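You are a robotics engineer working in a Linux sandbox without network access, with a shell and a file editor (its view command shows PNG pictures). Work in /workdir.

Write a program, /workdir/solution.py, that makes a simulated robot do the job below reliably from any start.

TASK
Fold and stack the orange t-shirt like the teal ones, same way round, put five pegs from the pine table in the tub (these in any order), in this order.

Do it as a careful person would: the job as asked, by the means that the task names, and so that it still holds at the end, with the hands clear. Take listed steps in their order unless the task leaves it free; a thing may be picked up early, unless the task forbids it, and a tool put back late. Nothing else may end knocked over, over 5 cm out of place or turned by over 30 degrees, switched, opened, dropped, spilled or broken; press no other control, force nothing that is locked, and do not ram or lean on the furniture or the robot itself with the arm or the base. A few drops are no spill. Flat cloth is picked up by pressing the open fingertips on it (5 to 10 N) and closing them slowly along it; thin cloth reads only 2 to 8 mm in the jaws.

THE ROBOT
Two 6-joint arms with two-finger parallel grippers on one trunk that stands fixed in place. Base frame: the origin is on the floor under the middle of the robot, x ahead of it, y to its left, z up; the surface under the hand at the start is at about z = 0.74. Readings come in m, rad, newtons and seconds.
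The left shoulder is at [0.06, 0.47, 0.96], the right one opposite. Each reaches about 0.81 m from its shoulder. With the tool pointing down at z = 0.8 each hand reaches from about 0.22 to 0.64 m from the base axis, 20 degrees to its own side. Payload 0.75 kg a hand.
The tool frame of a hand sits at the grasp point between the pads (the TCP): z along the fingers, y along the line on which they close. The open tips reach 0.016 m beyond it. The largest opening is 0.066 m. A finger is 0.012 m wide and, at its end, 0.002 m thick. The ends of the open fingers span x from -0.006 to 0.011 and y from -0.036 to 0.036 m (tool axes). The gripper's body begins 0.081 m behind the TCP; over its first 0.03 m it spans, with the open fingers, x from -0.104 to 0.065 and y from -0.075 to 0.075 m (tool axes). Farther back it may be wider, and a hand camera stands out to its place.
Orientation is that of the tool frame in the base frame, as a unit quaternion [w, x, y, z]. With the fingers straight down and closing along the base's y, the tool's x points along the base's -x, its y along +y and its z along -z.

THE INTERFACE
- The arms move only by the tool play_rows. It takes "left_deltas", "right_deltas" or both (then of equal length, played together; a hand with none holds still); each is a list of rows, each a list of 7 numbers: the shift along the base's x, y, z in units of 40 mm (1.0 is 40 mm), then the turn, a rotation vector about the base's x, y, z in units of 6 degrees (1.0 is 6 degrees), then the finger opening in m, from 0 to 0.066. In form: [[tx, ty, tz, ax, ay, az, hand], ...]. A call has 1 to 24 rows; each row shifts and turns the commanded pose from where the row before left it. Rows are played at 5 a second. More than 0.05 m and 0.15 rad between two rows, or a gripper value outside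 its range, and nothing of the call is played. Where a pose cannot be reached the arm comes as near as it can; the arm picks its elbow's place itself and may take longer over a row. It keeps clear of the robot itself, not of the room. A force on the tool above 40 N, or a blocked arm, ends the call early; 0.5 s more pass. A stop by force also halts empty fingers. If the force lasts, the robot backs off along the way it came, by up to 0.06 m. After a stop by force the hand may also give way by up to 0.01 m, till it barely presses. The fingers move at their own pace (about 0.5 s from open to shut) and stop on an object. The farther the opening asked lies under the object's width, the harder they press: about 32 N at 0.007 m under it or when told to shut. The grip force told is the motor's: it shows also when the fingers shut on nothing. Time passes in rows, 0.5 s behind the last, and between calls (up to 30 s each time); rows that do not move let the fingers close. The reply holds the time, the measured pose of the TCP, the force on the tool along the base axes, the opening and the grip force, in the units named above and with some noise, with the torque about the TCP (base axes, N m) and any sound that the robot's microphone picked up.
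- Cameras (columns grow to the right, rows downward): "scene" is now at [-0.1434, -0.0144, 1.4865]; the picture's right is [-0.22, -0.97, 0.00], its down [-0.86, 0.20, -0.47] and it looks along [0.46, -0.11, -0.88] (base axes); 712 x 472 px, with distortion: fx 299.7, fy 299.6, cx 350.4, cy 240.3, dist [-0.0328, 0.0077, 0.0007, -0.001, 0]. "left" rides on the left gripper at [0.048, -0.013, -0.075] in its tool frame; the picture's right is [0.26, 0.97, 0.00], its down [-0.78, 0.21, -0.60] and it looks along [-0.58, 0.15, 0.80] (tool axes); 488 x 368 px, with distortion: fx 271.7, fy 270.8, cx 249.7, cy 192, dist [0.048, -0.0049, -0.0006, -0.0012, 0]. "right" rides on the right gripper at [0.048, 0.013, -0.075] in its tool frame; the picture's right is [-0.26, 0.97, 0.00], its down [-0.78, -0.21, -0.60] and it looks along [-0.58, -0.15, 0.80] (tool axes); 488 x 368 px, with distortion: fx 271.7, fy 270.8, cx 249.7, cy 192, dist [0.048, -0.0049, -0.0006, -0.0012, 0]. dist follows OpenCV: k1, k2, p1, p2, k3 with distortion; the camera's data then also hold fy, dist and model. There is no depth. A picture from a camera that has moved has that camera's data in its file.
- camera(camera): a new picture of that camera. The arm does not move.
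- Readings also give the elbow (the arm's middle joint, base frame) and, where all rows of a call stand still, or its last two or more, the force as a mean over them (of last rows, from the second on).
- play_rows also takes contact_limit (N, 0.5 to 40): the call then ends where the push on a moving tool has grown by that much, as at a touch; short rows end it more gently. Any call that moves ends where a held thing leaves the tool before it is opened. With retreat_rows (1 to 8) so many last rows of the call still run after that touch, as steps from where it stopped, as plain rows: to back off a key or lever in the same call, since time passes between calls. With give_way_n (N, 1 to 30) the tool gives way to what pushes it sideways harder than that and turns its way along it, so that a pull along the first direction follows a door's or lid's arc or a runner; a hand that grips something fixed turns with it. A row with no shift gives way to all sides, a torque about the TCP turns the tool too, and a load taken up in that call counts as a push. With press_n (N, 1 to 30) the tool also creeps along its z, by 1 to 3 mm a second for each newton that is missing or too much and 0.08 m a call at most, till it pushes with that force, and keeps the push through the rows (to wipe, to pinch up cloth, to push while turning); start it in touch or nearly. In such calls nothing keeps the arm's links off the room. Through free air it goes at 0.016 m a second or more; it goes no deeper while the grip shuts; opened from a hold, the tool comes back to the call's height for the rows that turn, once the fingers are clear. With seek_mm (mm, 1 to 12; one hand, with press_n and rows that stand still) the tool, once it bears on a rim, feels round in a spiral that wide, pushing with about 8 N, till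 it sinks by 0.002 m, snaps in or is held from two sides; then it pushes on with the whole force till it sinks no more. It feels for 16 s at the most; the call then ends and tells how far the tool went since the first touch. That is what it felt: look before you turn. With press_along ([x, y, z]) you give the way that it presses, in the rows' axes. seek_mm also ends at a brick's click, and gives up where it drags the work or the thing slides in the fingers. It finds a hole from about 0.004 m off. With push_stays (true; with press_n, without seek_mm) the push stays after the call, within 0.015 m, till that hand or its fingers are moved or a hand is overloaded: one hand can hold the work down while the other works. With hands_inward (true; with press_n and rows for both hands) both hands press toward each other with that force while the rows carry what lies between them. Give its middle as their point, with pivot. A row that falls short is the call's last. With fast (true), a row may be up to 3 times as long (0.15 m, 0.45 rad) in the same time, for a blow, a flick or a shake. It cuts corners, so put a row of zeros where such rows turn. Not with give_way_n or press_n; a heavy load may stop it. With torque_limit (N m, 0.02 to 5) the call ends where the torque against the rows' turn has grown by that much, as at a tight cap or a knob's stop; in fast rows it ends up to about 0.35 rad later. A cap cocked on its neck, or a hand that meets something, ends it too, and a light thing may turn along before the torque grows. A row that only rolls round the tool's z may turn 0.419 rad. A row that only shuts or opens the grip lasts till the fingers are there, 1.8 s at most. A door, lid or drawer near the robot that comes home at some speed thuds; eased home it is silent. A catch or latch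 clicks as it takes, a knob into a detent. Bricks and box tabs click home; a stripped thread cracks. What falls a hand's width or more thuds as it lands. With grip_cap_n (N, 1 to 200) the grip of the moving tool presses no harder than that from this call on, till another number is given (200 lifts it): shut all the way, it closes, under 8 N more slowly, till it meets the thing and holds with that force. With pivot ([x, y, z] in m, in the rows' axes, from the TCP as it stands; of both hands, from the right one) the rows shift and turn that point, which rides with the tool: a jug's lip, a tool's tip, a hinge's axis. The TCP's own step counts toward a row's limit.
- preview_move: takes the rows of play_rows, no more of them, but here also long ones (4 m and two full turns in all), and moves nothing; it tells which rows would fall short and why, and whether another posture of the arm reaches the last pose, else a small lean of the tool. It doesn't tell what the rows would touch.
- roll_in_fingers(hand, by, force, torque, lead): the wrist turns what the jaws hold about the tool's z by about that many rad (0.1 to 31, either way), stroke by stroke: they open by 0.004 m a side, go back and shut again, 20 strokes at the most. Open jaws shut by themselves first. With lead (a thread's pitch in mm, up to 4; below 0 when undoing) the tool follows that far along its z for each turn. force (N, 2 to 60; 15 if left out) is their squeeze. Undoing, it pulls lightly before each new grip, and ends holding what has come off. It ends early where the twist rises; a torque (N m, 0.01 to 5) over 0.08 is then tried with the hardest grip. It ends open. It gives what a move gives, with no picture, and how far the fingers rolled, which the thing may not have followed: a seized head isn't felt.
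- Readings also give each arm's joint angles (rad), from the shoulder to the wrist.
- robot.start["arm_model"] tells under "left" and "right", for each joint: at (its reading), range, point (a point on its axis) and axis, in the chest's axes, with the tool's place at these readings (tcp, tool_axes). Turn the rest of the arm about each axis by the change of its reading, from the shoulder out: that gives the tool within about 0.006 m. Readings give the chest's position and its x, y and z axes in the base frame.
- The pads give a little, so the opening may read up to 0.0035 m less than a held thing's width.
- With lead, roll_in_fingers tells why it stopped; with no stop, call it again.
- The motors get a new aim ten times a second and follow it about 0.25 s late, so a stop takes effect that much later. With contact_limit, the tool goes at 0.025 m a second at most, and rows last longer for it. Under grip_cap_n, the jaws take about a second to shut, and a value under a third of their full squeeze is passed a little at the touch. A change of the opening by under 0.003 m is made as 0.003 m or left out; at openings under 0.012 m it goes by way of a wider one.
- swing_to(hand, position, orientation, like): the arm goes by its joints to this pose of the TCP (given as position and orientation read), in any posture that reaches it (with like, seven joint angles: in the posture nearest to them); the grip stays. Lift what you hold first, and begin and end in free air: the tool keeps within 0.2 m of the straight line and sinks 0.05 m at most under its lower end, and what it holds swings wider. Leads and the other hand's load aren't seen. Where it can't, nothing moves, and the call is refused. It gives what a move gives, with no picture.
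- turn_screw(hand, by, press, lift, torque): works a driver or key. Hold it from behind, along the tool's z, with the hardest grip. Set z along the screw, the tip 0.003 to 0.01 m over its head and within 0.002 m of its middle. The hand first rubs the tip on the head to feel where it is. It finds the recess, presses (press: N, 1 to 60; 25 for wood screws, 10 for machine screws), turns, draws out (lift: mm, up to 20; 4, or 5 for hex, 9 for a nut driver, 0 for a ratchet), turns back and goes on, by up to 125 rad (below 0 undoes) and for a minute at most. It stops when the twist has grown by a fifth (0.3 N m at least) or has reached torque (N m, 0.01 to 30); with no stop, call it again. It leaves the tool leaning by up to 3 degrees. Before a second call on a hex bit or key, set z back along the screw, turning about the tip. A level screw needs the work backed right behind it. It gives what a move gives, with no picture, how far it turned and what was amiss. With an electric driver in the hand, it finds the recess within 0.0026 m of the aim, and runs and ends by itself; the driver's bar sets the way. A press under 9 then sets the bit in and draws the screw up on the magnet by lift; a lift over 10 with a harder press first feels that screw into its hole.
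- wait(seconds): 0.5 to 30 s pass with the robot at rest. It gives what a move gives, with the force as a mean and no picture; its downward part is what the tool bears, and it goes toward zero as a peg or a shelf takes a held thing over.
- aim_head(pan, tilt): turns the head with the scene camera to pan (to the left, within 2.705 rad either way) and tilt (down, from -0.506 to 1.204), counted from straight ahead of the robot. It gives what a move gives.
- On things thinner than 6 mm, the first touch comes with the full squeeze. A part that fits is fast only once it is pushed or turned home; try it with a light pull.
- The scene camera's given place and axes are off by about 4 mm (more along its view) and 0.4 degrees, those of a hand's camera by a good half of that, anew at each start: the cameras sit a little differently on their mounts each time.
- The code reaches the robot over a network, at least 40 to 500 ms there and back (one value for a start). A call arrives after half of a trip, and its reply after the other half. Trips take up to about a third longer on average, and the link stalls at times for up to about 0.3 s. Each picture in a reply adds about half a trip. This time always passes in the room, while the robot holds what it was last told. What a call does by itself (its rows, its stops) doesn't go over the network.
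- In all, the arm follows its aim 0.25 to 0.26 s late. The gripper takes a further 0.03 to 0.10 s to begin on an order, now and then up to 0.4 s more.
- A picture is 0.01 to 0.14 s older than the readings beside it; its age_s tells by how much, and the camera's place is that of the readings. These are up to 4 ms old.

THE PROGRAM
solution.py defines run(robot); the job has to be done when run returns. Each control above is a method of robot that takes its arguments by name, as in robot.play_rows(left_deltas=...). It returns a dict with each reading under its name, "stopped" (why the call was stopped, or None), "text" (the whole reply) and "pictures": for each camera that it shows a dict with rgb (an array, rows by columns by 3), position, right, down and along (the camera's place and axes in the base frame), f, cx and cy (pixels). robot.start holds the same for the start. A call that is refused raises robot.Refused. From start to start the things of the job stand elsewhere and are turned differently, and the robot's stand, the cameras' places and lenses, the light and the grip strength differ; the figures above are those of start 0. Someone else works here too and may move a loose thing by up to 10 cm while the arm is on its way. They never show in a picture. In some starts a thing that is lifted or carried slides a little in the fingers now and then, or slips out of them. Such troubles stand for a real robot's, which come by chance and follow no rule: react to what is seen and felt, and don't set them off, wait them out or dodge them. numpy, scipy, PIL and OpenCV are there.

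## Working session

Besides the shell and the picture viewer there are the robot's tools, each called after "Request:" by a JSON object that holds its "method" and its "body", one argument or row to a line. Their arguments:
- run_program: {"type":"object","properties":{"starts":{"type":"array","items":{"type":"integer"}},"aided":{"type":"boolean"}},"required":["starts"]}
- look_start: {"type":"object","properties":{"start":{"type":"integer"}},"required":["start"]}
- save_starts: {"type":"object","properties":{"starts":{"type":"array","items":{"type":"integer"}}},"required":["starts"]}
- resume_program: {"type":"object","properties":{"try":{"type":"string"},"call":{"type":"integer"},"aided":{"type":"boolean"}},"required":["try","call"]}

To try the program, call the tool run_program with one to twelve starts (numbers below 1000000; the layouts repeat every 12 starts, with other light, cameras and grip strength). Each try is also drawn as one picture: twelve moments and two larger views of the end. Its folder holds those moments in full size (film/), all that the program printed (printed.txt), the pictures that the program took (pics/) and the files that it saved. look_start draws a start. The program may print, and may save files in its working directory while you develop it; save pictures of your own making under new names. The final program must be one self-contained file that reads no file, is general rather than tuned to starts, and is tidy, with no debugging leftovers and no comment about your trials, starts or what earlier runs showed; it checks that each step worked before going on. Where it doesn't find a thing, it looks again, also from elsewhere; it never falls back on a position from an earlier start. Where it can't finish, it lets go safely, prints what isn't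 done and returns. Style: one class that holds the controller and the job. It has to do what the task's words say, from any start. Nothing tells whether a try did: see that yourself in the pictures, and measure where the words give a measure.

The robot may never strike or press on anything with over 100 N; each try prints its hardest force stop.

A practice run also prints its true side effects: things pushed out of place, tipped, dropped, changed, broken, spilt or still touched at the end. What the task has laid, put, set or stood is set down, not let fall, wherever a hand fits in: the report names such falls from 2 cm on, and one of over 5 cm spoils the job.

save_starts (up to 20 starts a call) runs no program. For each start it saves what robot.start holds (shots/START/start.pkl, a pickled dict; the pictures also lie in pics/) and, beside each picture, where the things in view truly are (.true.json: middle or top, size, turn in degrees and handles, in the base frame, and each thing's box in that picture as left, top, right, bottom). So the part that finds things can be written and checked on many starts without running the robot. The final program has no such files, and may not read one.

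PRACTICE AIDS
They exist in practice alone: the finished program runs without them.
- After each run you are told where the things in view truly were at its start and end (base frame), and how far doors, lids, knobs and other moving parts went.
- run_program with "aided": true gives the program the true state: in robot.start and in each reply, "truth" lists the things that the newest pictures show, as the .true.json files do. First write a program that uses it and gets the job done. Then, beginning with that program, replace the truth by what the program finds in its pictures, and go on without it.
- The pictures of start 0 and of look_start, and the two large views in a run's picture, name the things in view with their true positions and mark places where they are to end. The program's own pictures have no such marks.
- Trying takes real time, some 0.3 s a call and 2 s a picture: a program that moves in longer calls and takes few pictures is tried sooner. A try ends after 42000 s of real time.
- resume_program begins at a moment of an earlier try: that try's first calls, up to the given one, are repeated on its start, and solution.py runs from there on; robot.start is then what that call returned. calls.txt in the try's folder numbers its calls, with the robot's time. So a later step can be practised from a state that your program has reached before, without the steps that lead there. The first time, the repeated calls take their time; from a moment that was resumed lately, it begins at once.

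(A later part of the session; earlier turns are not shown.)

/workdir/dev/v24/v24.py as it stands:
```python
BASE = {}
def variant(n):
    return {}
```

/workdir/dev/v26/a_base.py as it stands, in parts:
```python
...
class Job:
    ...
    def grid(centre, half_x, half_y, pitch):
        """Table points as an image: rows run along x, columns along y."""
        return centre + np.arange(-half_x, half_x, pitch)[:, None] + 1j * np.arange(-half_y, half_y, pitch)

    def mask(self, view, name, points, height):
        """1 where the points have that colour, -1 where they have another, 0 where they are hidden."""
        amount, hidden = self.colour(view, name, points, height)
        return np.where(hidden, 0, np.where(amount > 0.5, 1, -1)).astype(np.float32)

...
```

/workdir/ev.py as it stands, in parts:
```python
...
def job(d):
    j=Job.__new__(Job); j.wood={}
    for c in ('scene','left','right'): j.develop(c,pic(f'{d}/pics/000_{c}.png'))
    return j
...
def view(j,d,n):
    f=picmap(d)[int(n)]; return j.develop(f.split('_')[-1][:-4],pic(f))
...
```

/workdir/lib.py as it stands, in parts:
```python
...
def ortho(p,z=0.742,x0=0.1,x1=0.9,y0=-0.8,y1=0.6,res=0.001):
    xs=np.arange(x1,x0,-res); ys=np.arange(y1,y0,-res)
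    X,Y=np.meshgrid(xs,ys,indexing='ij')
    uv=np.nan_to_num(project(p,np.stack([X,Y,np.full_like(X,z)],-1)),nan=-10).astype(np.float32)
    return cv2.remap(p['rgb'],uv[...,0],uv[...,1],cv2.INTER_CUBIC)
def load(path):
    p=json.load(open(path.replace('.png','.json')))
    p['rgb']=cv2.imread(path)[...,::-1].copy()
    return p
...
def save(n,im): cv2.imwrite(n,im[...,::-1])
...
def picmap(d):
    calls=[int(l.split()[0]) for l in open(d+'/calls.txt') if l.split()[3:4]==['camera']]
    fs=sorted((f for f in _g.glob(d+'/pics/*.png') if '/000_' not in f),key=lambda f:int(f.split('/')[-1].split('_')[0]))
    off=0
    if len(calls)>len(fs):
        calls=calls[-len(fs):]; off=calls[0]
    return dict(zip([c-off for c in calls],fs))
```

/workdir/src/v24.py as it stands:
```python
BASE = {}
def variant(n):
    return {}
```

View /tmp/e.png

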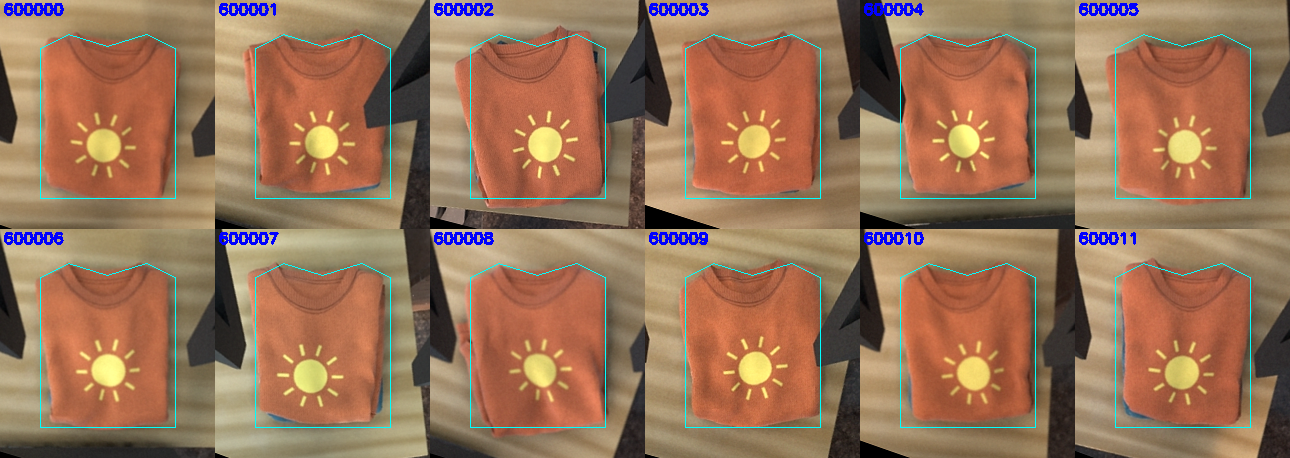

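View /tmp/s.png

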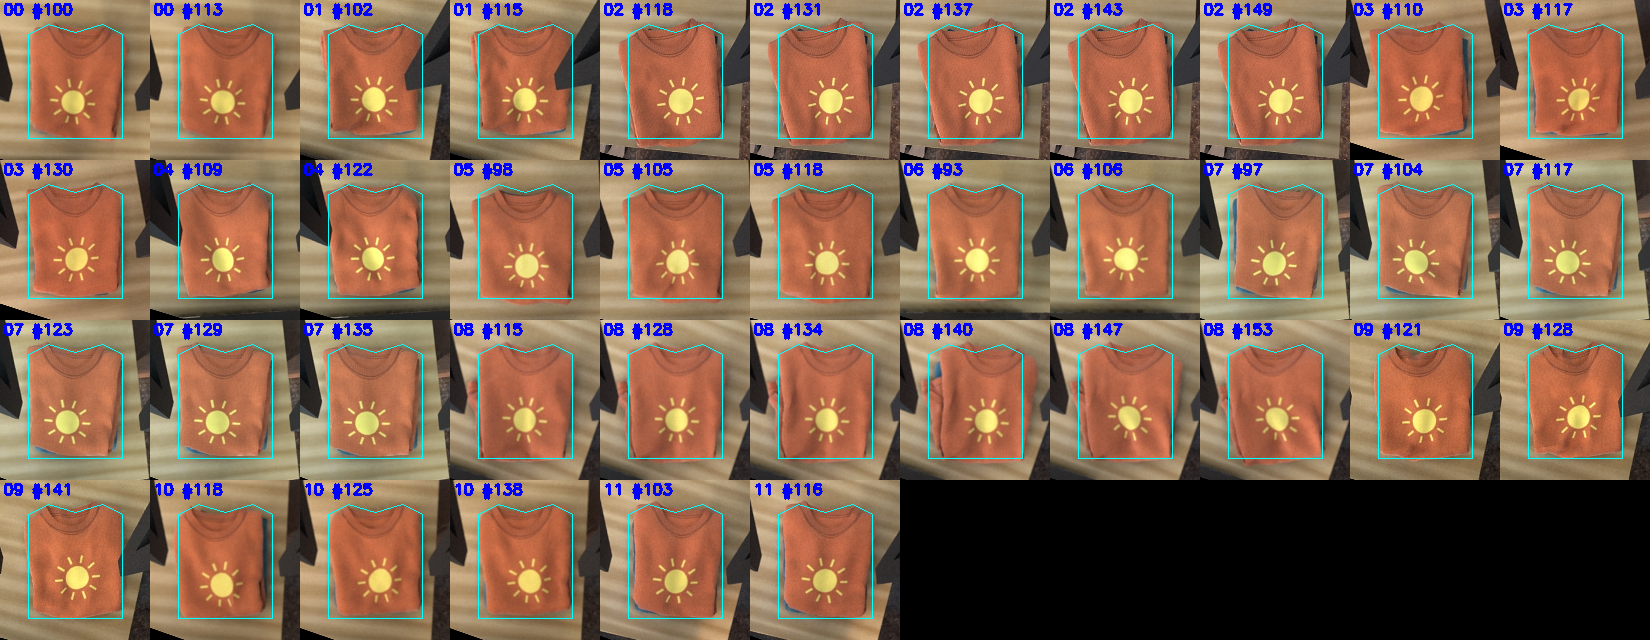

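```bash
cd /workdir && cat ev.py; echo ------; cat lib.py; echo ------; cat seq.py; echo -----; cat q.py; echo ----; cat sn.py; echo ----; cat mk.py mkfinal.py; echo ----; cat dev/v24.py 2>/dev/null || find . -name 'v24.py'; cat ed.py
```

```text
import re,glob,pickle,os,sys
from lib import *
src=''.join(open(a).read() for a in sorted(glob.glob('/workdir/src/[a-d]_*.py'))); exec(src)
def job(d):
    j=Job.__new__(Job); j.wood={}
    for c in ('scene','left','right'): j.develop(c,pic(f'{d}/pics/000_{c}.png'))
    return j
def pic(f):
    p=load(f); return {k:(np.array(v) if isinstance(v,list) else v) for k,v in p.items()}
def view(j,d,n):
    f=picmap(d)[int(n)]; return j.develop(f.split('_')[-1][:-4],pic(f))
F=r'\(([-\d.]+),([-\d.]+)\)@([-\d.]+)'
def fr(m): return (complex(float(m[0]),float(m[1])),np.exp(1j*np.radians(float(m[2]))))
def cz(z, k=3): return f'({z.real:.{k}f},{z.imag:.{k}f})'
def cf(f): return f'{cz(f[0])}@{np.degrees(np.angle(f[1])):.1f}'
def mm(a): return ' '.join('  --' if np.isnan(x) else f'{x*1e3:4.0f}' for x in np.atleast_1d(a))
------
import numpy as np, cv2, pickle, json
def project(p, P):
    P=np.asarray(P,float); d=P-np.asarray(p['position'])
    x=d@np.asarray(p['right']); y=d@np.asarray(p['down']); z=d@np.asarray(p['along'])
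    z=np.where(z>1e-3,z,np.nan)
    x=x/z;y=y/z
    k1,k2,p1,p2,k3=p['dist']; r=x*x+y*y
    s=1+k1*r+k2*r*r+k3*r**3
    u=x*s+2*p1*x*y+p2*(r+2*x*x); v=y*s+p1*(r+2*y*y)+2*p2*x*y
    return np.stack([p['f']*u+p['cx'],p['fy']*v+p['cy']],-1)
def ortho(p,z=0.742,x0=0.1,x1=0.9,y0=-0.8,y1=0.6,res=0.001):
    xs=np.arange(x1,x0,-res); ys=np.arange(y1,y0,-res)
    X,Y=np.meshgrid(xs,ys,indexing='ij')
    uv=np.nan_to_num(project(p,np.stack([X,Y,np.full_like(X,z)],-1)),nan=-10).astype(np.float32)
    return cv2.remap(p['rgb'],uv[...,0],uv[...,1],cv2.INTER_CUBIC)
def load(path):
    p=json.load(open(path.replace('.png','.json')))
    p['rgb']=cv2.imread(path)[...,::-1].copy()
    return p
def grid(im,x0=0.1,x1=0.9,y0=-0.8,y1=0.6,res=0.001,step=0.1):
    im=im.copy()
    for x in np.arange(np.ceil(x0/step)*step,x1,step):
        r=int(round((x1-x)/res)); cv2.line(im,(0,r),(12,r),(255,255,0),1); cv2.putText(im,f'{x:.2f}',(14,r+4),0,0.4,(255,255,0),1)
        for y in np.arange(np.ceil(y0/step)*step,y1,step):
            c=int(round((y1-y)/res)); cv2.drawMarker(im,(c,r),(255,255,255),cv2.MARKER_CROSS,5,1)
    for y in np.arange(np.ceil(y0/step)*step,y1,step):
        c=int(round((y1-y)/res)); cv2.putText(im,f'{y:.2f}',(c-15,12),0,0.4,(255,255,0),1)
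    return im
def save(n,im): cv2.imwrite(n,im[...,::-1])
def ortho_frame(p,o,u,z=0.742,u0=-0.05,u1=0.5,v0=-0.3,v1=0.3,res=0.001):
    u=np.asarray(u,float); v=np.array([-u[1],u[0]])
    U,V=np.meshgrid(np.arange(u1,u0,-res),np.arange(v1,v0,-res),indexing='ij')
    P=np.stack([o[0]+U*u[0]+V*v[0],o[1]+U*u[1]+V*v[1],np.full_like(U,z)],-1)
    uv=np.nan_to_num(project(p,P),nan=-10).astype(np.float32)
    return cv2.remap(p['rgb'],uv[...,0],uv[...,1],cv2.INTER_CUBIC)
def truth(i,name):
    for c in ('scene','right','left'):
        for t in json.load(open(f'shots/{i}/pics/000_{c}.true.json'))['things']:
            if t['name']==name: return t
import glob as _g
def picmap(d):
    calls=[int(l.split()[0]) for l in open(d+'/calls.txt') if l.split()[3:4]==['camera']]
    fs=sorted((f for f in _g.glob(d+'/pics/*.png') if '/000_' not in f),key=lambda f:int(f.split('/')[-1].split('_')[0]))
    off=0
    if len(calls)>len(fs):
        calls=calls[-len(fs):]; off=calls[0]
    return dict(zip([c-off for c in calls],fs))
------
# seq.py out prefix:start[,start] [from-tag] [n] : rectified scene pictures after the first slip
import sys,re
from lib import *
out=sys.argv[1]; pre,sts=sys.argv[2].split(':'); N=int(sys.argv[3]) if len(sys.argv)>3 else 6; rows=[]
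for st in sts.split(','):
    d=f'runs/{pre}_start{st}'; L=open(d+'/log.txt').read(); m=re.search(r'SLIP (\d+)',L); n0=int(m[1]) if m else 0
    ims=[]
    for n,f in picmap(d).items():
        if n>=n0 and 'scene' in f and len(ims)<N:
            im=ortho(load(f),0.75,0.15,0.78,-0.78,0.12,0.003); cv2.putText(im,f'{st} #{n}',(3,14),0,0.5,(0,0,255),2); ims.append(im)
    rows.append(np.hstack(ims+[np.zeros_like(ims[0])]*(N-len(ims))))
save(out,np.vstack(rows))
-----
# q.py prefixes : silhouette measures of the final shirt from the hand camera's top view
from ev import *
P3=lambda l:[np.array(eval(x)) for x in re.findall(r'\([-\d.]+,[-\d.]+,[-\d.]+\)',l)]
def measure(d):
    T=open(d+'/log.txt').read(); L=T.split('\n'); g=lambda k:[l for l in L if k in l]
    a=re.findall(r'FIND #\d+ right teal '+F,T); b=re.findall(r'SNAP pat (\d+)',T) or re.findall(r'FIND #(\d+) right orange',T)
    if not g('CORNERS end'): return None
    j=job(d); v=view(j,d,b[-1]); f=fr(a[0]); G=j.grid(MIDDLE+0j,0.17,0.16,0.001)
    m=j.mask(v,'orange',place(f,G),0.056); o=cv2.morphologyEx((m>0).astype(np.uint8),cv2.MORPH_OPEN,np.ones((4,4)))
    c=max(cv2.findContours(o,cv2.RETR_EXTERNAL,cv2.CHAIN_APPROX_NONE)[0],key=cv2.contourArea); o[:]=0; cv2.drawContours(o,[c],-1,1,-1)
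    h=np.zeros_like(o); cv2.drawContours(h,[cv2.convexHull(c)],-1,1,-1); o|=h&cv2.dilate((m==0).astype(np.uint8),np.ones((5,5)))
    z=G[o>0]-MIDDLE
    pl=max(g('PILE'),key=lambda l:P3(l)[0][2]); p=P3(pl)[0]; turn=np.exp(-1j*np.radians(float(pl.split()[-1])))
    p0=P3(g('TEAL')[0])[0] if g('TEAL') else p; z=(z-(p[0]-p0[0]+1j*(p[1]-p0[1])))*turn
    an=np.radians(np.arange(-20,20,.5)); ar=[np.ptp((z*np.exp(-1j*t)).real)*np.ptp((z*np.exp(-1j*t)).imag) for t in an]; t=an[np.argmin(ar)]; w=z*np.exp(-1j*t)
    s=g('SHIRT end')[-1]; q=P3(s); neck=(q[4][0]-p[0]+1j*(q[4][1]-p[1]))*turn
    def edge(a,b):
        k=np.round(b*1e3).astype(int); k-=k.min(); e=np.full(k.max()+1,-1.); np.maximum.at(e,k,a); return e.max()-np.median(e[len(e)//10:-len(e)//10])
    return [np.ptp(w.real),np.ptp(w.imag),len(z)*1e-6/min(ar)/10,np.degrees(t)/1e3,-z.real.min()-.1145,z.real.max()-.1145,-z.imag.min()-.0945,z.imag.max()-.0945,
            edge(-w.real,w.imag),edge(w.real,w.imag),edge(-w.imag,w.real),edge(w.imag,w.real),neck.imag,neck.real-.0975,float(s.split('top ')[1].split()[0])-.042,min(x[2] for x in q[:5])-.042]
if __name__=='__main__':
  for p in sys.argv[1:]:
    R=[]
    for d in sorted(glob.glob(f'runs/{p}_*'),key=lambda s:int(s.split('start')[1])):
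        r=measure(d)
        if r: R.append(r); print(p,d.split('start')[1],mm(r[:4]),'|',mm(r[4:8]),'|',mm(r[8:12]),'|',mm(r[12:]),re.sub(r"'only': 'shirt',? ?|'|\{|\}",'',open(d+'/log.txt').readline().split(' ',1)[1].strip()))
    for fn in (np.median,np.std): r=fn(R,axis=0); print('      ',mm(r[:4]),'|',mm(r[4:8]),'|',mm(r[8:12]),'|',mm(r[12:]))
  print('          L    W fill  rot | over: near far r l  | stick near far r l  | neck v,u top low')
----
# sn.py out prefix starts tags cols : rectified hand-camera views at SNAP strip/packet and the end (with the pile's outline)
import sys,glob,re,os
from lib import *
out,pre,starts,tags,cols=sys.argv[1:6]; cols=int(cols); res=float(os.environ.get('RES',0.0013)); ims=[]
sts=starts.split(',') if starts!='all' else sorted((d.split('start')[1] for d in glob.glob(f'runs/{pre}_start*')),key=int)
for st in sts:
    d=f'runs/{pre}_start{st}'; L=open(d+'/log.txt').read()
    for tag in tags.split(','):
        F=r'\(([-\d.]+),([-\d.]+)\)@([-\d.]+)'
        u0,u1,vv=(-0.04,0.49,0.15) if tag=='strip' else (0.17,0.5,0.15)
        m=re.findall(rf'SNAP {tag} (\d+) '+F,L); z=0.752
        if tag=='end':
            a=re.findall(r'FIND #\d+ right teal '+F,L); b=re.findall(r'SNAP pat (\d+)',L) or re.findall(r'FIND #(\d+) right orange',L); z=0.795
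            m=[(b[-1],*a[0])] if a and b else []
        if not m: ims.append(np.zeros((int((u1-u0)/res),int(2*vv/res),3),np.uint8)); continue
        n,x,y,a=m[-1]; a=np.radians(float(a)); p=load(picmap(d)[int(n)]); o=np.array([float(x),float(y)]); u=np.array([np.cos(a),np.sin(a)])
        im=ortho_frame(p,o,u,z,u0,u1,-vv,vv,res).astype(np.float32); im=np.clip(im*200/np.percentile(im[...,0],90),0,255).astype(np.uint8)
        if tag=='end':
            P=np.array([[0.223,.0945],[.433,.0945],[.452,.055],[.435,0],[.452,-.055],[.433,-.0945],[.223,-.0945]])
            cv2.polylines(im,[np.round(np.c_[(vv-P[:,1])/res,(u1-P[:,0])/res]).astype(np.int32)],True,(0,255,255),1)
        cv2.putText(im,st,(3,14),0,0.5,(0,0,255),2); ims.append(im)
H=max(i.shape[0] for i in ims); W=max(i.shape[1] for i in ims)
ims=[np.pad(i,((0,H+2-i.shape[0]),(0,W+2-i.shape[1]),(0,0))) for i in ims]
while len(ims)%cols: ims.append(np.zeros_like(ims[0]))
save(out,np.vstack([np.hstack(ims[i:i+cols]) for i in range(0,len(ims),cols)]))
----
import sys,glob,pickle,os
c='dev/starts.pkl'
S=pickle.load(open(c,'rb')) if os.path.exists(c) else {}
for f in glob.glob('shots/*/start.pkl'):
    n=int(f.split('/')[1])
    if n not in S.values(): S[tuple(pickle.load(open(f,'rb'))['right_position'])]=n
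pickle.dump(S,open(c,'wb'))
parts=sorted(glob.glob('src/[a-d]_*.py'))+['src/z_dev.py','src/'+sys.argv[1]]
open('solution.py','w').write(''.join(open(a).read() for a in parts)+f'\nSTART={S!r}\n')
compile(open('solution.py').read(),'s','exec')
import glob
s=''.join(open(a).read() for a in sorted(glob.glob('src/[a-d]_*.py')))
s=''.join(l for l in s.splitlines(True) if 'self.note(' not in l).rstrip()+'\n\n\ndef run(robot):\n    Job(robot).run()\n'
compile(s,'s','exec'); open('solution.py','w').write(s)
for i,l in enumerate(s.split('\n'),1):
    if len(l)>120: print(i,len(l),l)
print(s.count('\n'),'lines')
----
./src/v24.py
./dev/v24/v24.py
def edit(path, *pairs):
    s=open(path).read()
    for a,b in zip(pairs[::2],pairs[1::2]):
        if isinstance(a,tuple):
            assert s.count(a[0])==1,(s.count(a[0]),a[0]); i=s.index(a[0]); k=s.index(a[1],i+1) if a[1] else len(s); s=s[:i]+b+s[k:]
        else:
            assert s.count(a)==1,(s.count(a),a); s=s.replace(a,b)
    open(path,'w').write(s)
```

```bash
cd /workdir && cat src/z_dev.py; echo -----; cat src/v24.py; grep -n 'self.note(' src/[a-c]_*.py
```

```text
import time
LOG = open('log.txt', 'w')
def say(*a): print(*a, file=LOG, flush=True)
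def cz(z, k=3): return f'({z.real:.{k}f},{z.imag:.{k}f})'
def cf(f): return f'{cz(f[0])}@{np.degrees(np.angle(f[1])):.1f}'
class Budget(BaseException): pass
class Spy:
    inject = None
    def __init__(s, robot): s.robot, s.start, s.Refused, s.n, s.truth, s.t0 = robot, robot.start, robot.Refused, 0, {}, time.time()
    def __getattr__(s, name):
        def call(*a, **k):
            if name != 'preview_move': s.n += 1
            if s.n > 560 or time.time() - s.t0 > 5400: raise Budget()
            if name == 'play_rows' and s.inject:
                hands, frac = s.inject; s.inject = None
                keys = [q for q in k if q.endswith('_deltas')]; n = len(k[keys[0]]); i = min(n - 1, int(frac * n))
                for q in keys:
                    k[q] = k[q][:min(i, 18) + 1]
                    k[q] += [[0] * 6 + [o * (q[0] in hands)] for o in (0.03, 0.03, 0.03, 0, 0)]
                say('   SLIP', s.n, hands, i, n)
                return dict(s.robot.play_rows(**k), stopped='forced slip')
            r = getattr(s.robot, name)(*a, **k)
            for t in r.get('truth') or []:
                s.truth[t['name'] + ('2' if t['name'].startswith('folded') and t['centre'][2] > 0.76 else '')] = t
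            return r
        return call
class Dev(Job):
    V = {}; count = 0
    def square_up(s, pile, *a):
        try: super().square_up(pile, *a)
        finally: s.survey(); s.note('stacked'); s.note('end', pile)
    def patting(s):
        pile, seen, offset, top = s.V['pats']
        pile, seen = [(f[0], np.exp(1j * np.radians(f[1]))) for f in (pile, seen)]
        s.adrift = set(HANDS); s.survey(); s.flatten = lambda p: top
        Job.square_up(s, pile, seen, (pile[0] + offset, pile[1]))
    def park(s, *hands):
        a = s.adrift & set(hands); super().park(*hands)
        for h in a: say('   SWING', h, np.round(s.lag(h) * 1e3), s.state[h + '_joint angles'], s.state['stopped'])
    def move(s, paths, step=0.04, **o):
        import sys
        f = sys._getframe(1)
        while f.f_code.co_name in ('go', 'carry', '<lambda>', '<genexpr>'): f = f.f_back
        c = s.__dict__.setdefault('calls', {}); who = f.f_code.co_name; c[who] = c.get(who, -1) + 1
        for fn, nth, hands, frac in s.V.get('slips', ()):
            if (fn, nth) == (who, c[who]): s.robot.inject = (hands, frac)
        ok = super().move(paths, step, **o)
        for h in paths:
            r = s.state; z = s.measured(h)[1].apply([0, 0, 1])
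            say(f"{f.f_code.co_name:9.9s} #{s.robot.n} t={r['time_s']:.0f}/{time.time()-s.robot.t0:.0f} {h[0]} tip={np.round(s.measured(h)[0]-[0,0,TABLE],3).tolist()} lag={np.round(s.lag(h)*1e3).astype(int).tolist()} L={np.degrees(np.arccos(min(1, -z[2]))):.0f} F={np.round(r[h+'_contact_force']).astype(int).tolist()} o={r[h+'_opening']*1e3:.1f} g={r[h+'_gripper_force']:.0f} {r['stopped'] or ''}".replace(', ', ','))
        for l in s.state['text'].split('\n') if paths else ():
            if 'short' in l or 'sound' in l or 'heard' in l: say('   !!', l[:200])
        return ok
    def offset(s, view, name, points, normals, *a, **k):
        e, seen = super().offset(view, name, points, normals, *a, **k); N = np.c_[seen.real, seen.imag]
        say('   PEEK', f'#{s.robot.n}', view['camera'], name, len(points), np.round(np.linalg.eigvalsh(N.T @ N)).astype(int).tolist(), cz(e * 1e3, 1)); return e, seen
    def find(s, view, name, *a, **k):
        r = super().find(view, name, *a, **k)
        say('   FIND', f'#{s.robot.n}', view['camera'], name, *((cf(r[0]), 'mid', cz(place(r[0], MIDDLE)), np.round(r[1] * 1e3).tolist()) if r else ['None']), s.q); return r
    def note(s, tag, frame=None, *more):
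        if tag.startswith('find'): s.q = tag[5:]; return
        if tag == 'carry':
            say('   SNAP carry', s.robot.n); frame = s.pile; s.count += 1
            if s.count == s.V.get('quit'): raise Budget()
        if frame is None: say('   NOTE', f'#{s.robot.n}', tag); return
        if tag == 'goal': say('   GOAL', cf(more[0])); return
        if tag == 'pat': say('   SNAP pat', s.robot.n, cf(more[0]))
        if tag == 'top': say('   SNAP', tag, s.robot.n, cf(frame), 'drift', cz(more[0] * 1e3, 0))
        t = s.robot.truth.get('orange t-shirt')
        uv = lambda p: cz(local(frame, complex(*p[:2])))[:-1] + f',{p[2]-TABLE:.3f})'
        if t: say('   SHIRT', tag, 'own', *map(uv, t['own_corners']), 'neck', uv(t['neck']), f"top {t['top_z']-TABLE:.3f} mid", uv(t['centre']))
        if tag in ('end', 'packet') and t: say('   CORNERS', tag, *map(uv, t['corners']))
        if tag in ('carry', 'pat'):
            for k, t in s.robot.truth.items():
                if k.startswith('folded') and k.endswith('2'): say('   TEAL', uv(t['centre']), 'hand', uv(s.measured('right')[0]))
        if tag == 'end':
            for k, t in s.robot.truth.items():
                if k.startswith('folded'): say('   PILE', uv(t['centre']), round(t['yaw'] + 90 - np.degrees(np.angle(frame[1])), 1))
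        if tag in ('strip', 'packet'):
            s.watch('right', place(frame, MIDDLE if tag == 'packet' else 0.21), 0.01, 0.46 if tag == 'strip' else 0.36, frame[1])
            say('   SNAP', tag, s.robot.n, cf(frame))
        if tag == 'strip': s.park('right')
        if tag == 'packet': s.pile = more[0]
def run(robot):
    n = START.get(tuple(robot.start['right_position']))
    job = Dev(Spy(robot)); job.V = variant(n); say(n, job.V); job.V = {**BASE, **job.V}
    try: getattr(job, job.V.get('only', 'run'))()
    except Budget: say('BUDGET')
    except RuntimeError as e: print(e)
-----
BASE = {}
def variant(n):
    return {}
src/b_shirt.py:74:        self.note(f'find {cover:.2f} {match:.2f}')
src/b_shirt.py:115:            self.note('goal', frame, goal)
src/b_shirt.py:143:        self.note(f'stray {side} u={edge[2].real:.2f} {outside[k - 3:k + 4].mean():.3f}')
src/b_shirt.py:197:            self.note('side', frame)
src/b_shirt.py:226:        self.note(f'corner {side} {nearest - corner:.3f}')
src/b_shirt.py:284:        self.note('top', (frame[0] + drawn, frame[1]), drift / frame[1], seen / frame[1])
src/b_shirt.py:303:            self.note('strip', frame)
src/b_shirt.py:390:        self.note(f'trailing {np.degrees(band @ angles / max(1, band.sum())):.1f} length {length:.3f} n {band.sum()}')
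src/b_shirt.py:404:            self.note('carry')
src/b_shirt.py:413:                self.note(f'steer {against:.3f}')
src/b_shirt.py:436:            self.note('regrip' if attempt else 'packet', frame, pile)
src/b_shirt.py:443:                self.note(f'aside {aside:.3f} end {local(pile, end):.3f}')
src/b_shirt.py:477:        self.note(f'collar {shifts[scores.argmax(), 0]:.3f} {scores.max():.4f}')
src/b_shirt.py:489:        self.note(f'over {name} ' + ' '.join(f'{s[0]*1e3:.0f}' for s in found.values()))
src/b_shirt.py:528:            self.note('pat', pile, pile_seen)
src/c_pegs.py:27:        self.note(f'scene tub {frame[0]:.3f} {match:.2f}')
src/c_pegs.py:49:            self.note(f'peg {bool(grip)} {len(seen)} {seen and np.round(local(peg, seen[0][0]) * 1000)}')
src/c_pegs.py:105:            self.note(f'tub {np.round(offset * 1000)} {ahead} {len(seen) - ahead}')
```

```bash
cd /workdir && cat > sq.py <<'E'
# sq.py out prefix:start[,start] [n] [cols]: rectified scene pictures of a run
import sys,re
from lib import *
out=sys.argv[1]; pre,sts=sys.argv[2].split(':'); N=int(sys.argv[3]) if len(sys.argv)>3 else 14; C=int(sys.argv[4]) if len(sys.argv)>4 else 7; rows=[]
for st in sts.split(','):
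    d=f'runs/{pre}_start{st}'; ims=[]
    for n,f in picmap(d).items():
        if 'scene' in f and len(ims)<N:
            im=ortho(load(f),0.75,0.13,0.80,-0.78,0.06,0.003); cv2.putText(im,f'{st} #{n}',(3,14),0,0.5,(0,0,255),2); ims.append(im)
    ims+=[np.zeros_like(ims[0])]*(-len(ims)%C); rows+=[np.hstack(ims[i:i+C]) for i in range(0,len(ims),C)]
save(out,np.vstack(rows))
E
python3 sq.py /tmp/a.png 049:600002,600008 14 7
```

```text
(no output)
```

View /tmp/a.png

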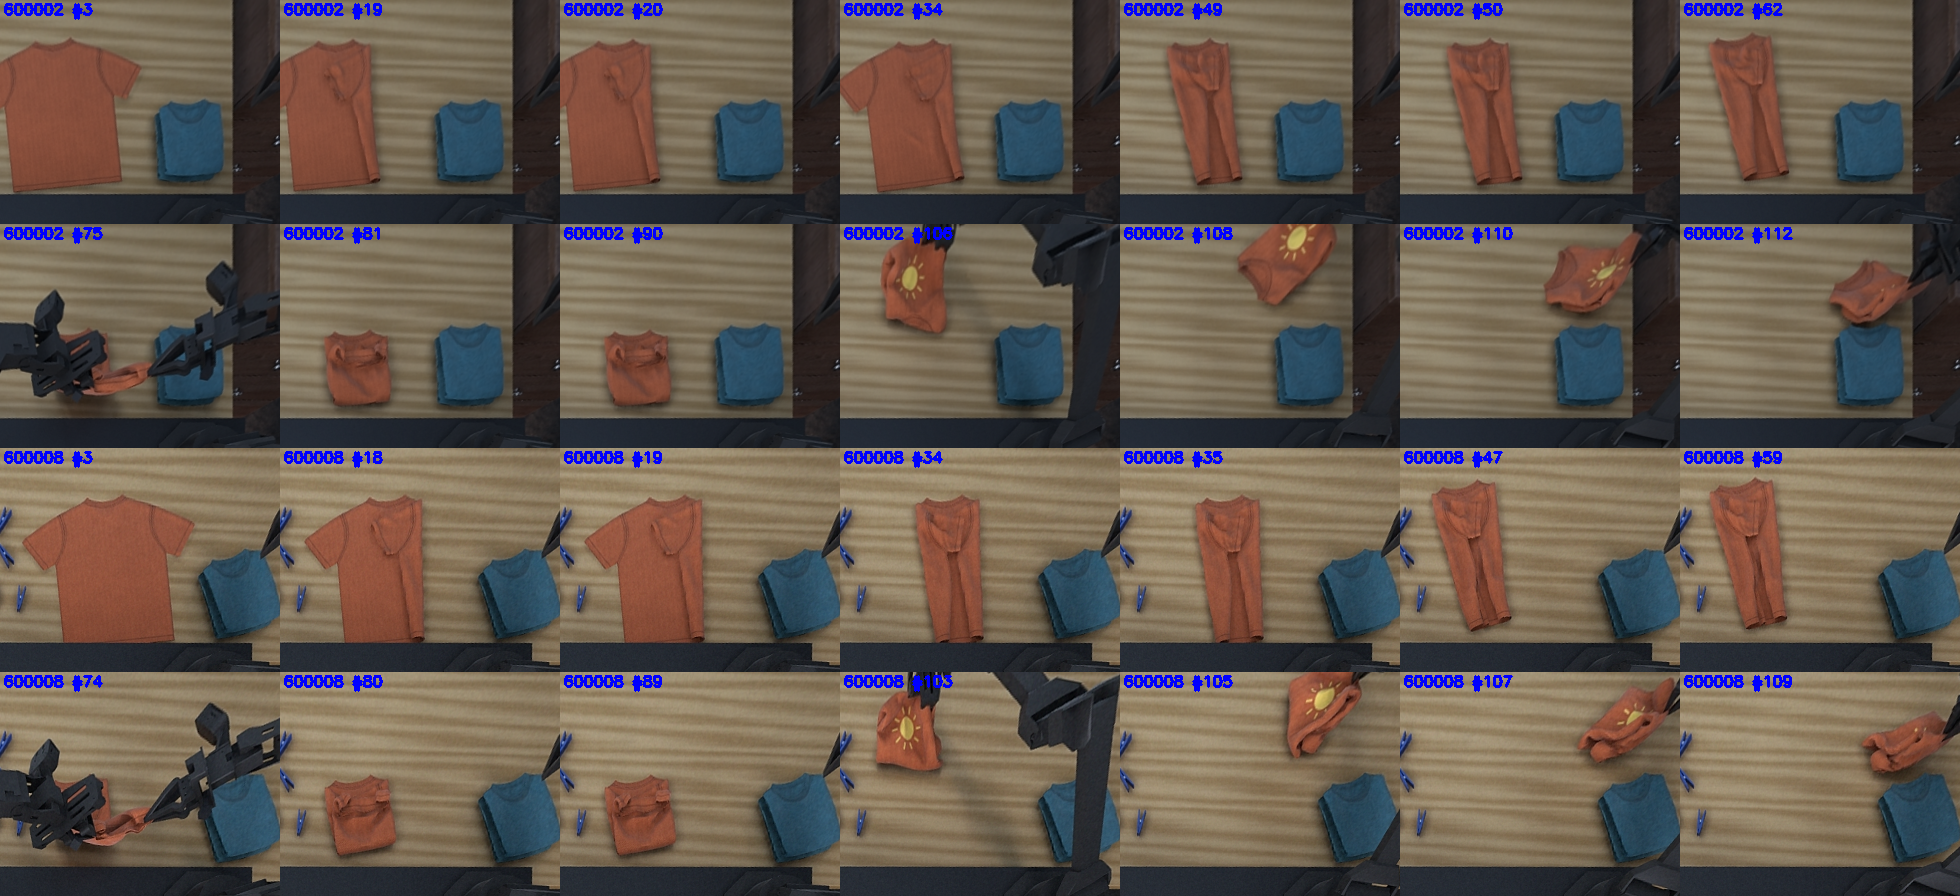

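```bash
cd /workdir && ls runs | sed 's/_start.*//' | sort | uniq -c | tail -22 | tr '\n' ';'; ls dev; df -h . | tail -1; sed -n 95,112p runs/049_start600008/calls.txt | cut -c1-160; cat flip.py; cat land.py
```

```text
     12 027;     12 028;     12 030;     12 031;      1 032;      1 033;      1 034;      1 035;      1 036;      1 037;      1 038;      1 039;      1 040;      1 041;     12 042;      1 043;     12 044;     12 045;      9 046;      7 047;     12 048;     12 049;a_base_v15.py
b2.py
b3.py
b4.py
b_shirt_H.py
b_shirt_S.py
b_shirt_v15.py
base.py
c_pegs_v15.py
e1.py
e2.py
e3.py
e4.py
e5.py
e6.py
e7.py
starts.pkl
v16
v17
v19
v21
v23
v24
v25
v26
/dev/vda        252G  5.4G   76G   7% /
95 164.2 s play_rows
96 164.5 s camera
97 166.4 s play_rows
98 170.0 s play_rows
99 171.2 s play_rows
100 172.1 s play_rows
101 173.1 s play_rows
102 177.5 s play_rows
103 177.8 s camera
104 183.3 s play_rows
105 183.6 s camera
106 186.4 s play_rows
107 186.6 s camera
108 188.7 s play_rows
109 189.0 s camera
110 192.3 s play_rows
111 193.5 s play_rows
112 194.8 s play_rows
import sys; sys.path.insert(0,'/workdir')
import os
from ev import *
ims=[]; K=int(os.environ.get('K',0))
for d in sum((sorted(glob.glob(f'runs/{p}_start*'),key=lambda s:int(s.split('start')[1])) for p in sys.argv[1:]),[]):
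    n=d.split('start')[1]; L=open(d+'/log.txt').read(); pm=picmap(d)
    ms=list(re.finditer(r'tip=\[([-\d.]+),([-\d.]+),([-\d.]+)\].* L=(\d+).* o=([\d.]+).*\n(?: +!!.*\n)* +SNAP carry (\d+)',L))
    if len(ms)<=K: ims.append(np.zeros((150,150,3),np.uint8)); continue
    m=ms[K]; x,y=float(m[1])-0.05,float(m[2])
    im=ortho(load(pm[int(m[6])]),0.785,x-0.155,x+0.155,y-0.155,y+0.155,0.002)[:150,:150]; im=np.clip(im*(200/np.percentile(im[...,0],90)),0,255).astype(np.uint8)
    cv2.putText(im,f'{n} L{m[4]} o{m[5]}',(2,145),0,0.42,(0,0,255),1); ims.append(im)
while len(ims)%6: ims.append(np.zeros_like(ims[0]))
save('/tmp/a.png',np.vstack([np.hstack(ims[i:i+6]) for i in range(0,len(ims),6)]))
import re,glob,sys,numpy as np
for d in sorted(glob.glob(f'runs/{sys.argv[1]}_start*'),key=lambda s:int(s.split('start')[1])):
    R={'l':[],'r':[]}; out=[]
    for l in open(d+'/log.txt'):
        m=re.match(r'(\w+) +#(\d+) t=\S+ (\w) tip=(\S+) lag=(\S+)',l)
        if m: R[m[3]].append((m[1],np.array(eval(m[4]))*1e3,np.array(eval(m[5]))))
    for h,r in R.items():
      for i in range(1,len(r)):
        if r[i][0]=='press' and r[i-1][0]!='press':
            k=i
            while r[k+1][0]=='press': k+=1
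            c=lambda a: complex(*a[:2]); o=c(r[i][1])-(60+470j*(1 if h=='l' else -1)); o/=abs(o)
            a=c(r[i-1][2])/o; e=c(r[k][1]-r[i-1][1]-r[i-1][2])/o
            out.append(f'{h}{r[i-1][0][0]} lag {a.real:.0f},{a.imag:.0f} err {e.real:.0f},{e.imag:.0f} z{r[k][1][2]:.0f}')
    print(d.split('start')[1],' | '.join(out))
```

```bash
cd /workdir && cat > tw.py <<'E'
# tw.py K prefixes : K-th scene picture of the tow (0 = after the flip) for every run -> /tmp/a.png
from ev import *
def tows(d):
    m=picmap(d); ns=list(m); R=[n for n in ns if 'right' in m[n]]
    for i in range(len(ns)-3):
        if all('scene' in m[n] for n in ns[i:i+4]) and 'right' in m[ns[i-1]] and ns[i+3]-ns[i]<=8 and ns[i]>60: return ns[i:i+4],m
    return None,m
if __name__=='__main__':
  K=int(sys.argv[1]); ims=[]
  for p in sys.argv[2:]:
    for d in sorted(glob.glob(f'runs/{p}_start*'),key=lambda s:int(s.split('start')[1])):
        T,m=tows(d)
        if not T: ims.append(np.zeros((128,128,3),np.uint8)); continue
        j=job(d); v=view(j,d,T[K]); G=j.grid(0.6-0.3j,0.25,0.45,0.004); z=G[j.mask(v,'orange',G,0.02)>0]; c=complex(np.median(z.real),np.median(z.imag))
        im=ortho(v,0.76,c.real-.16,c.real+.161,c.imag-.16,c.imag+.161,0.0025)[:128,:128].astype(np.float32); im=np.clip(im*200/np.percentile(im[...,0],90),0,255).astype(np.uint8)
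        cv2.putText(im,p[1:]+':'+d.split('start')[1][-3:],(2,124),0,0.42,(0,0,255),1); ims.append(im)
  ims+=[np.zeros_like(ims[0])]*(-len(ims)%12); save('/tmp/a.png',np.vstack([np.hstack(ims[i:i+12]) for i in range(0,len(ims),12)]))
E
python3 tw.py 0 030 031 042 048 049
```

```text
(no output)
```

View /tmp/a.png

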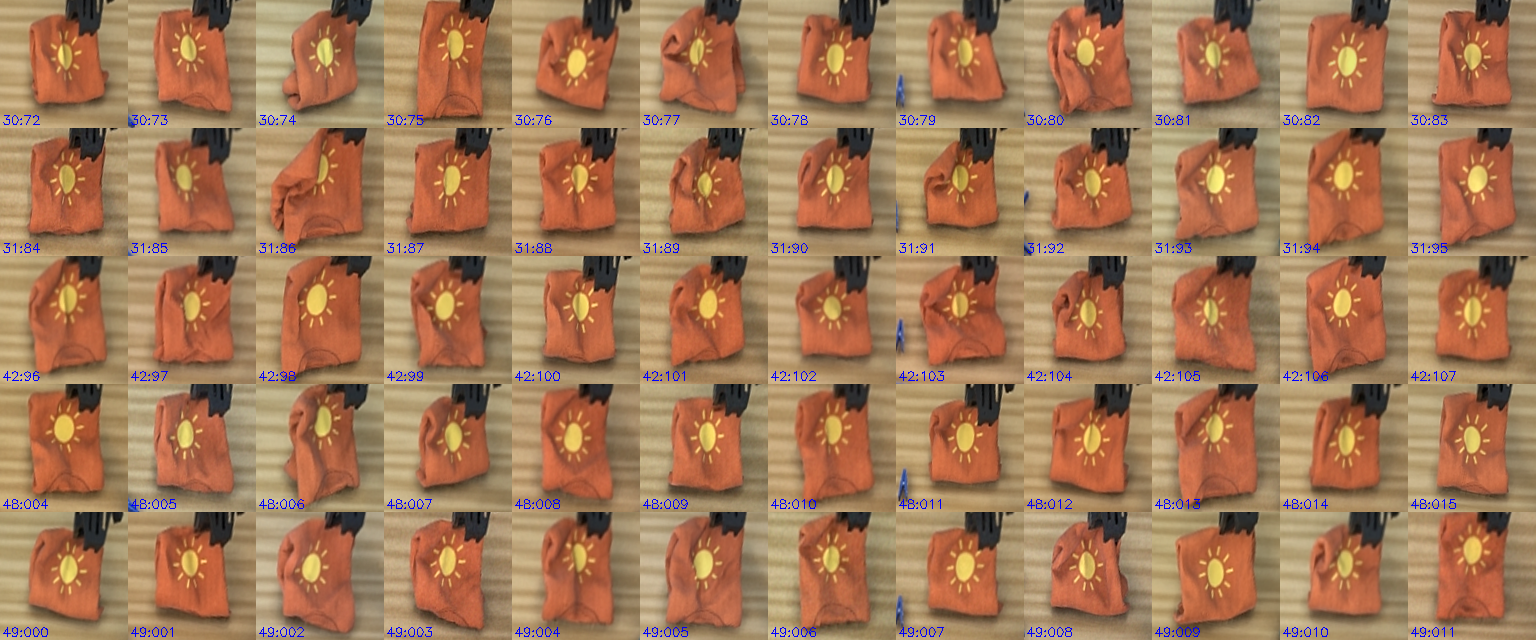

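```bash
cd /workdir && python3 tw.py 1 031 042 048 049 && cp /tmp/a.png /tmp/b.png && python3 tw.py 3 031 042 048 049 && python3 -c "
import cv2,numpy as np
cv2.imwrite('/tmp/a.png',np.vstack([cv2.imread('/tmp/b.png'),cv2.imread('/tmp/a.png')]))"
```

```text
(no output)
```

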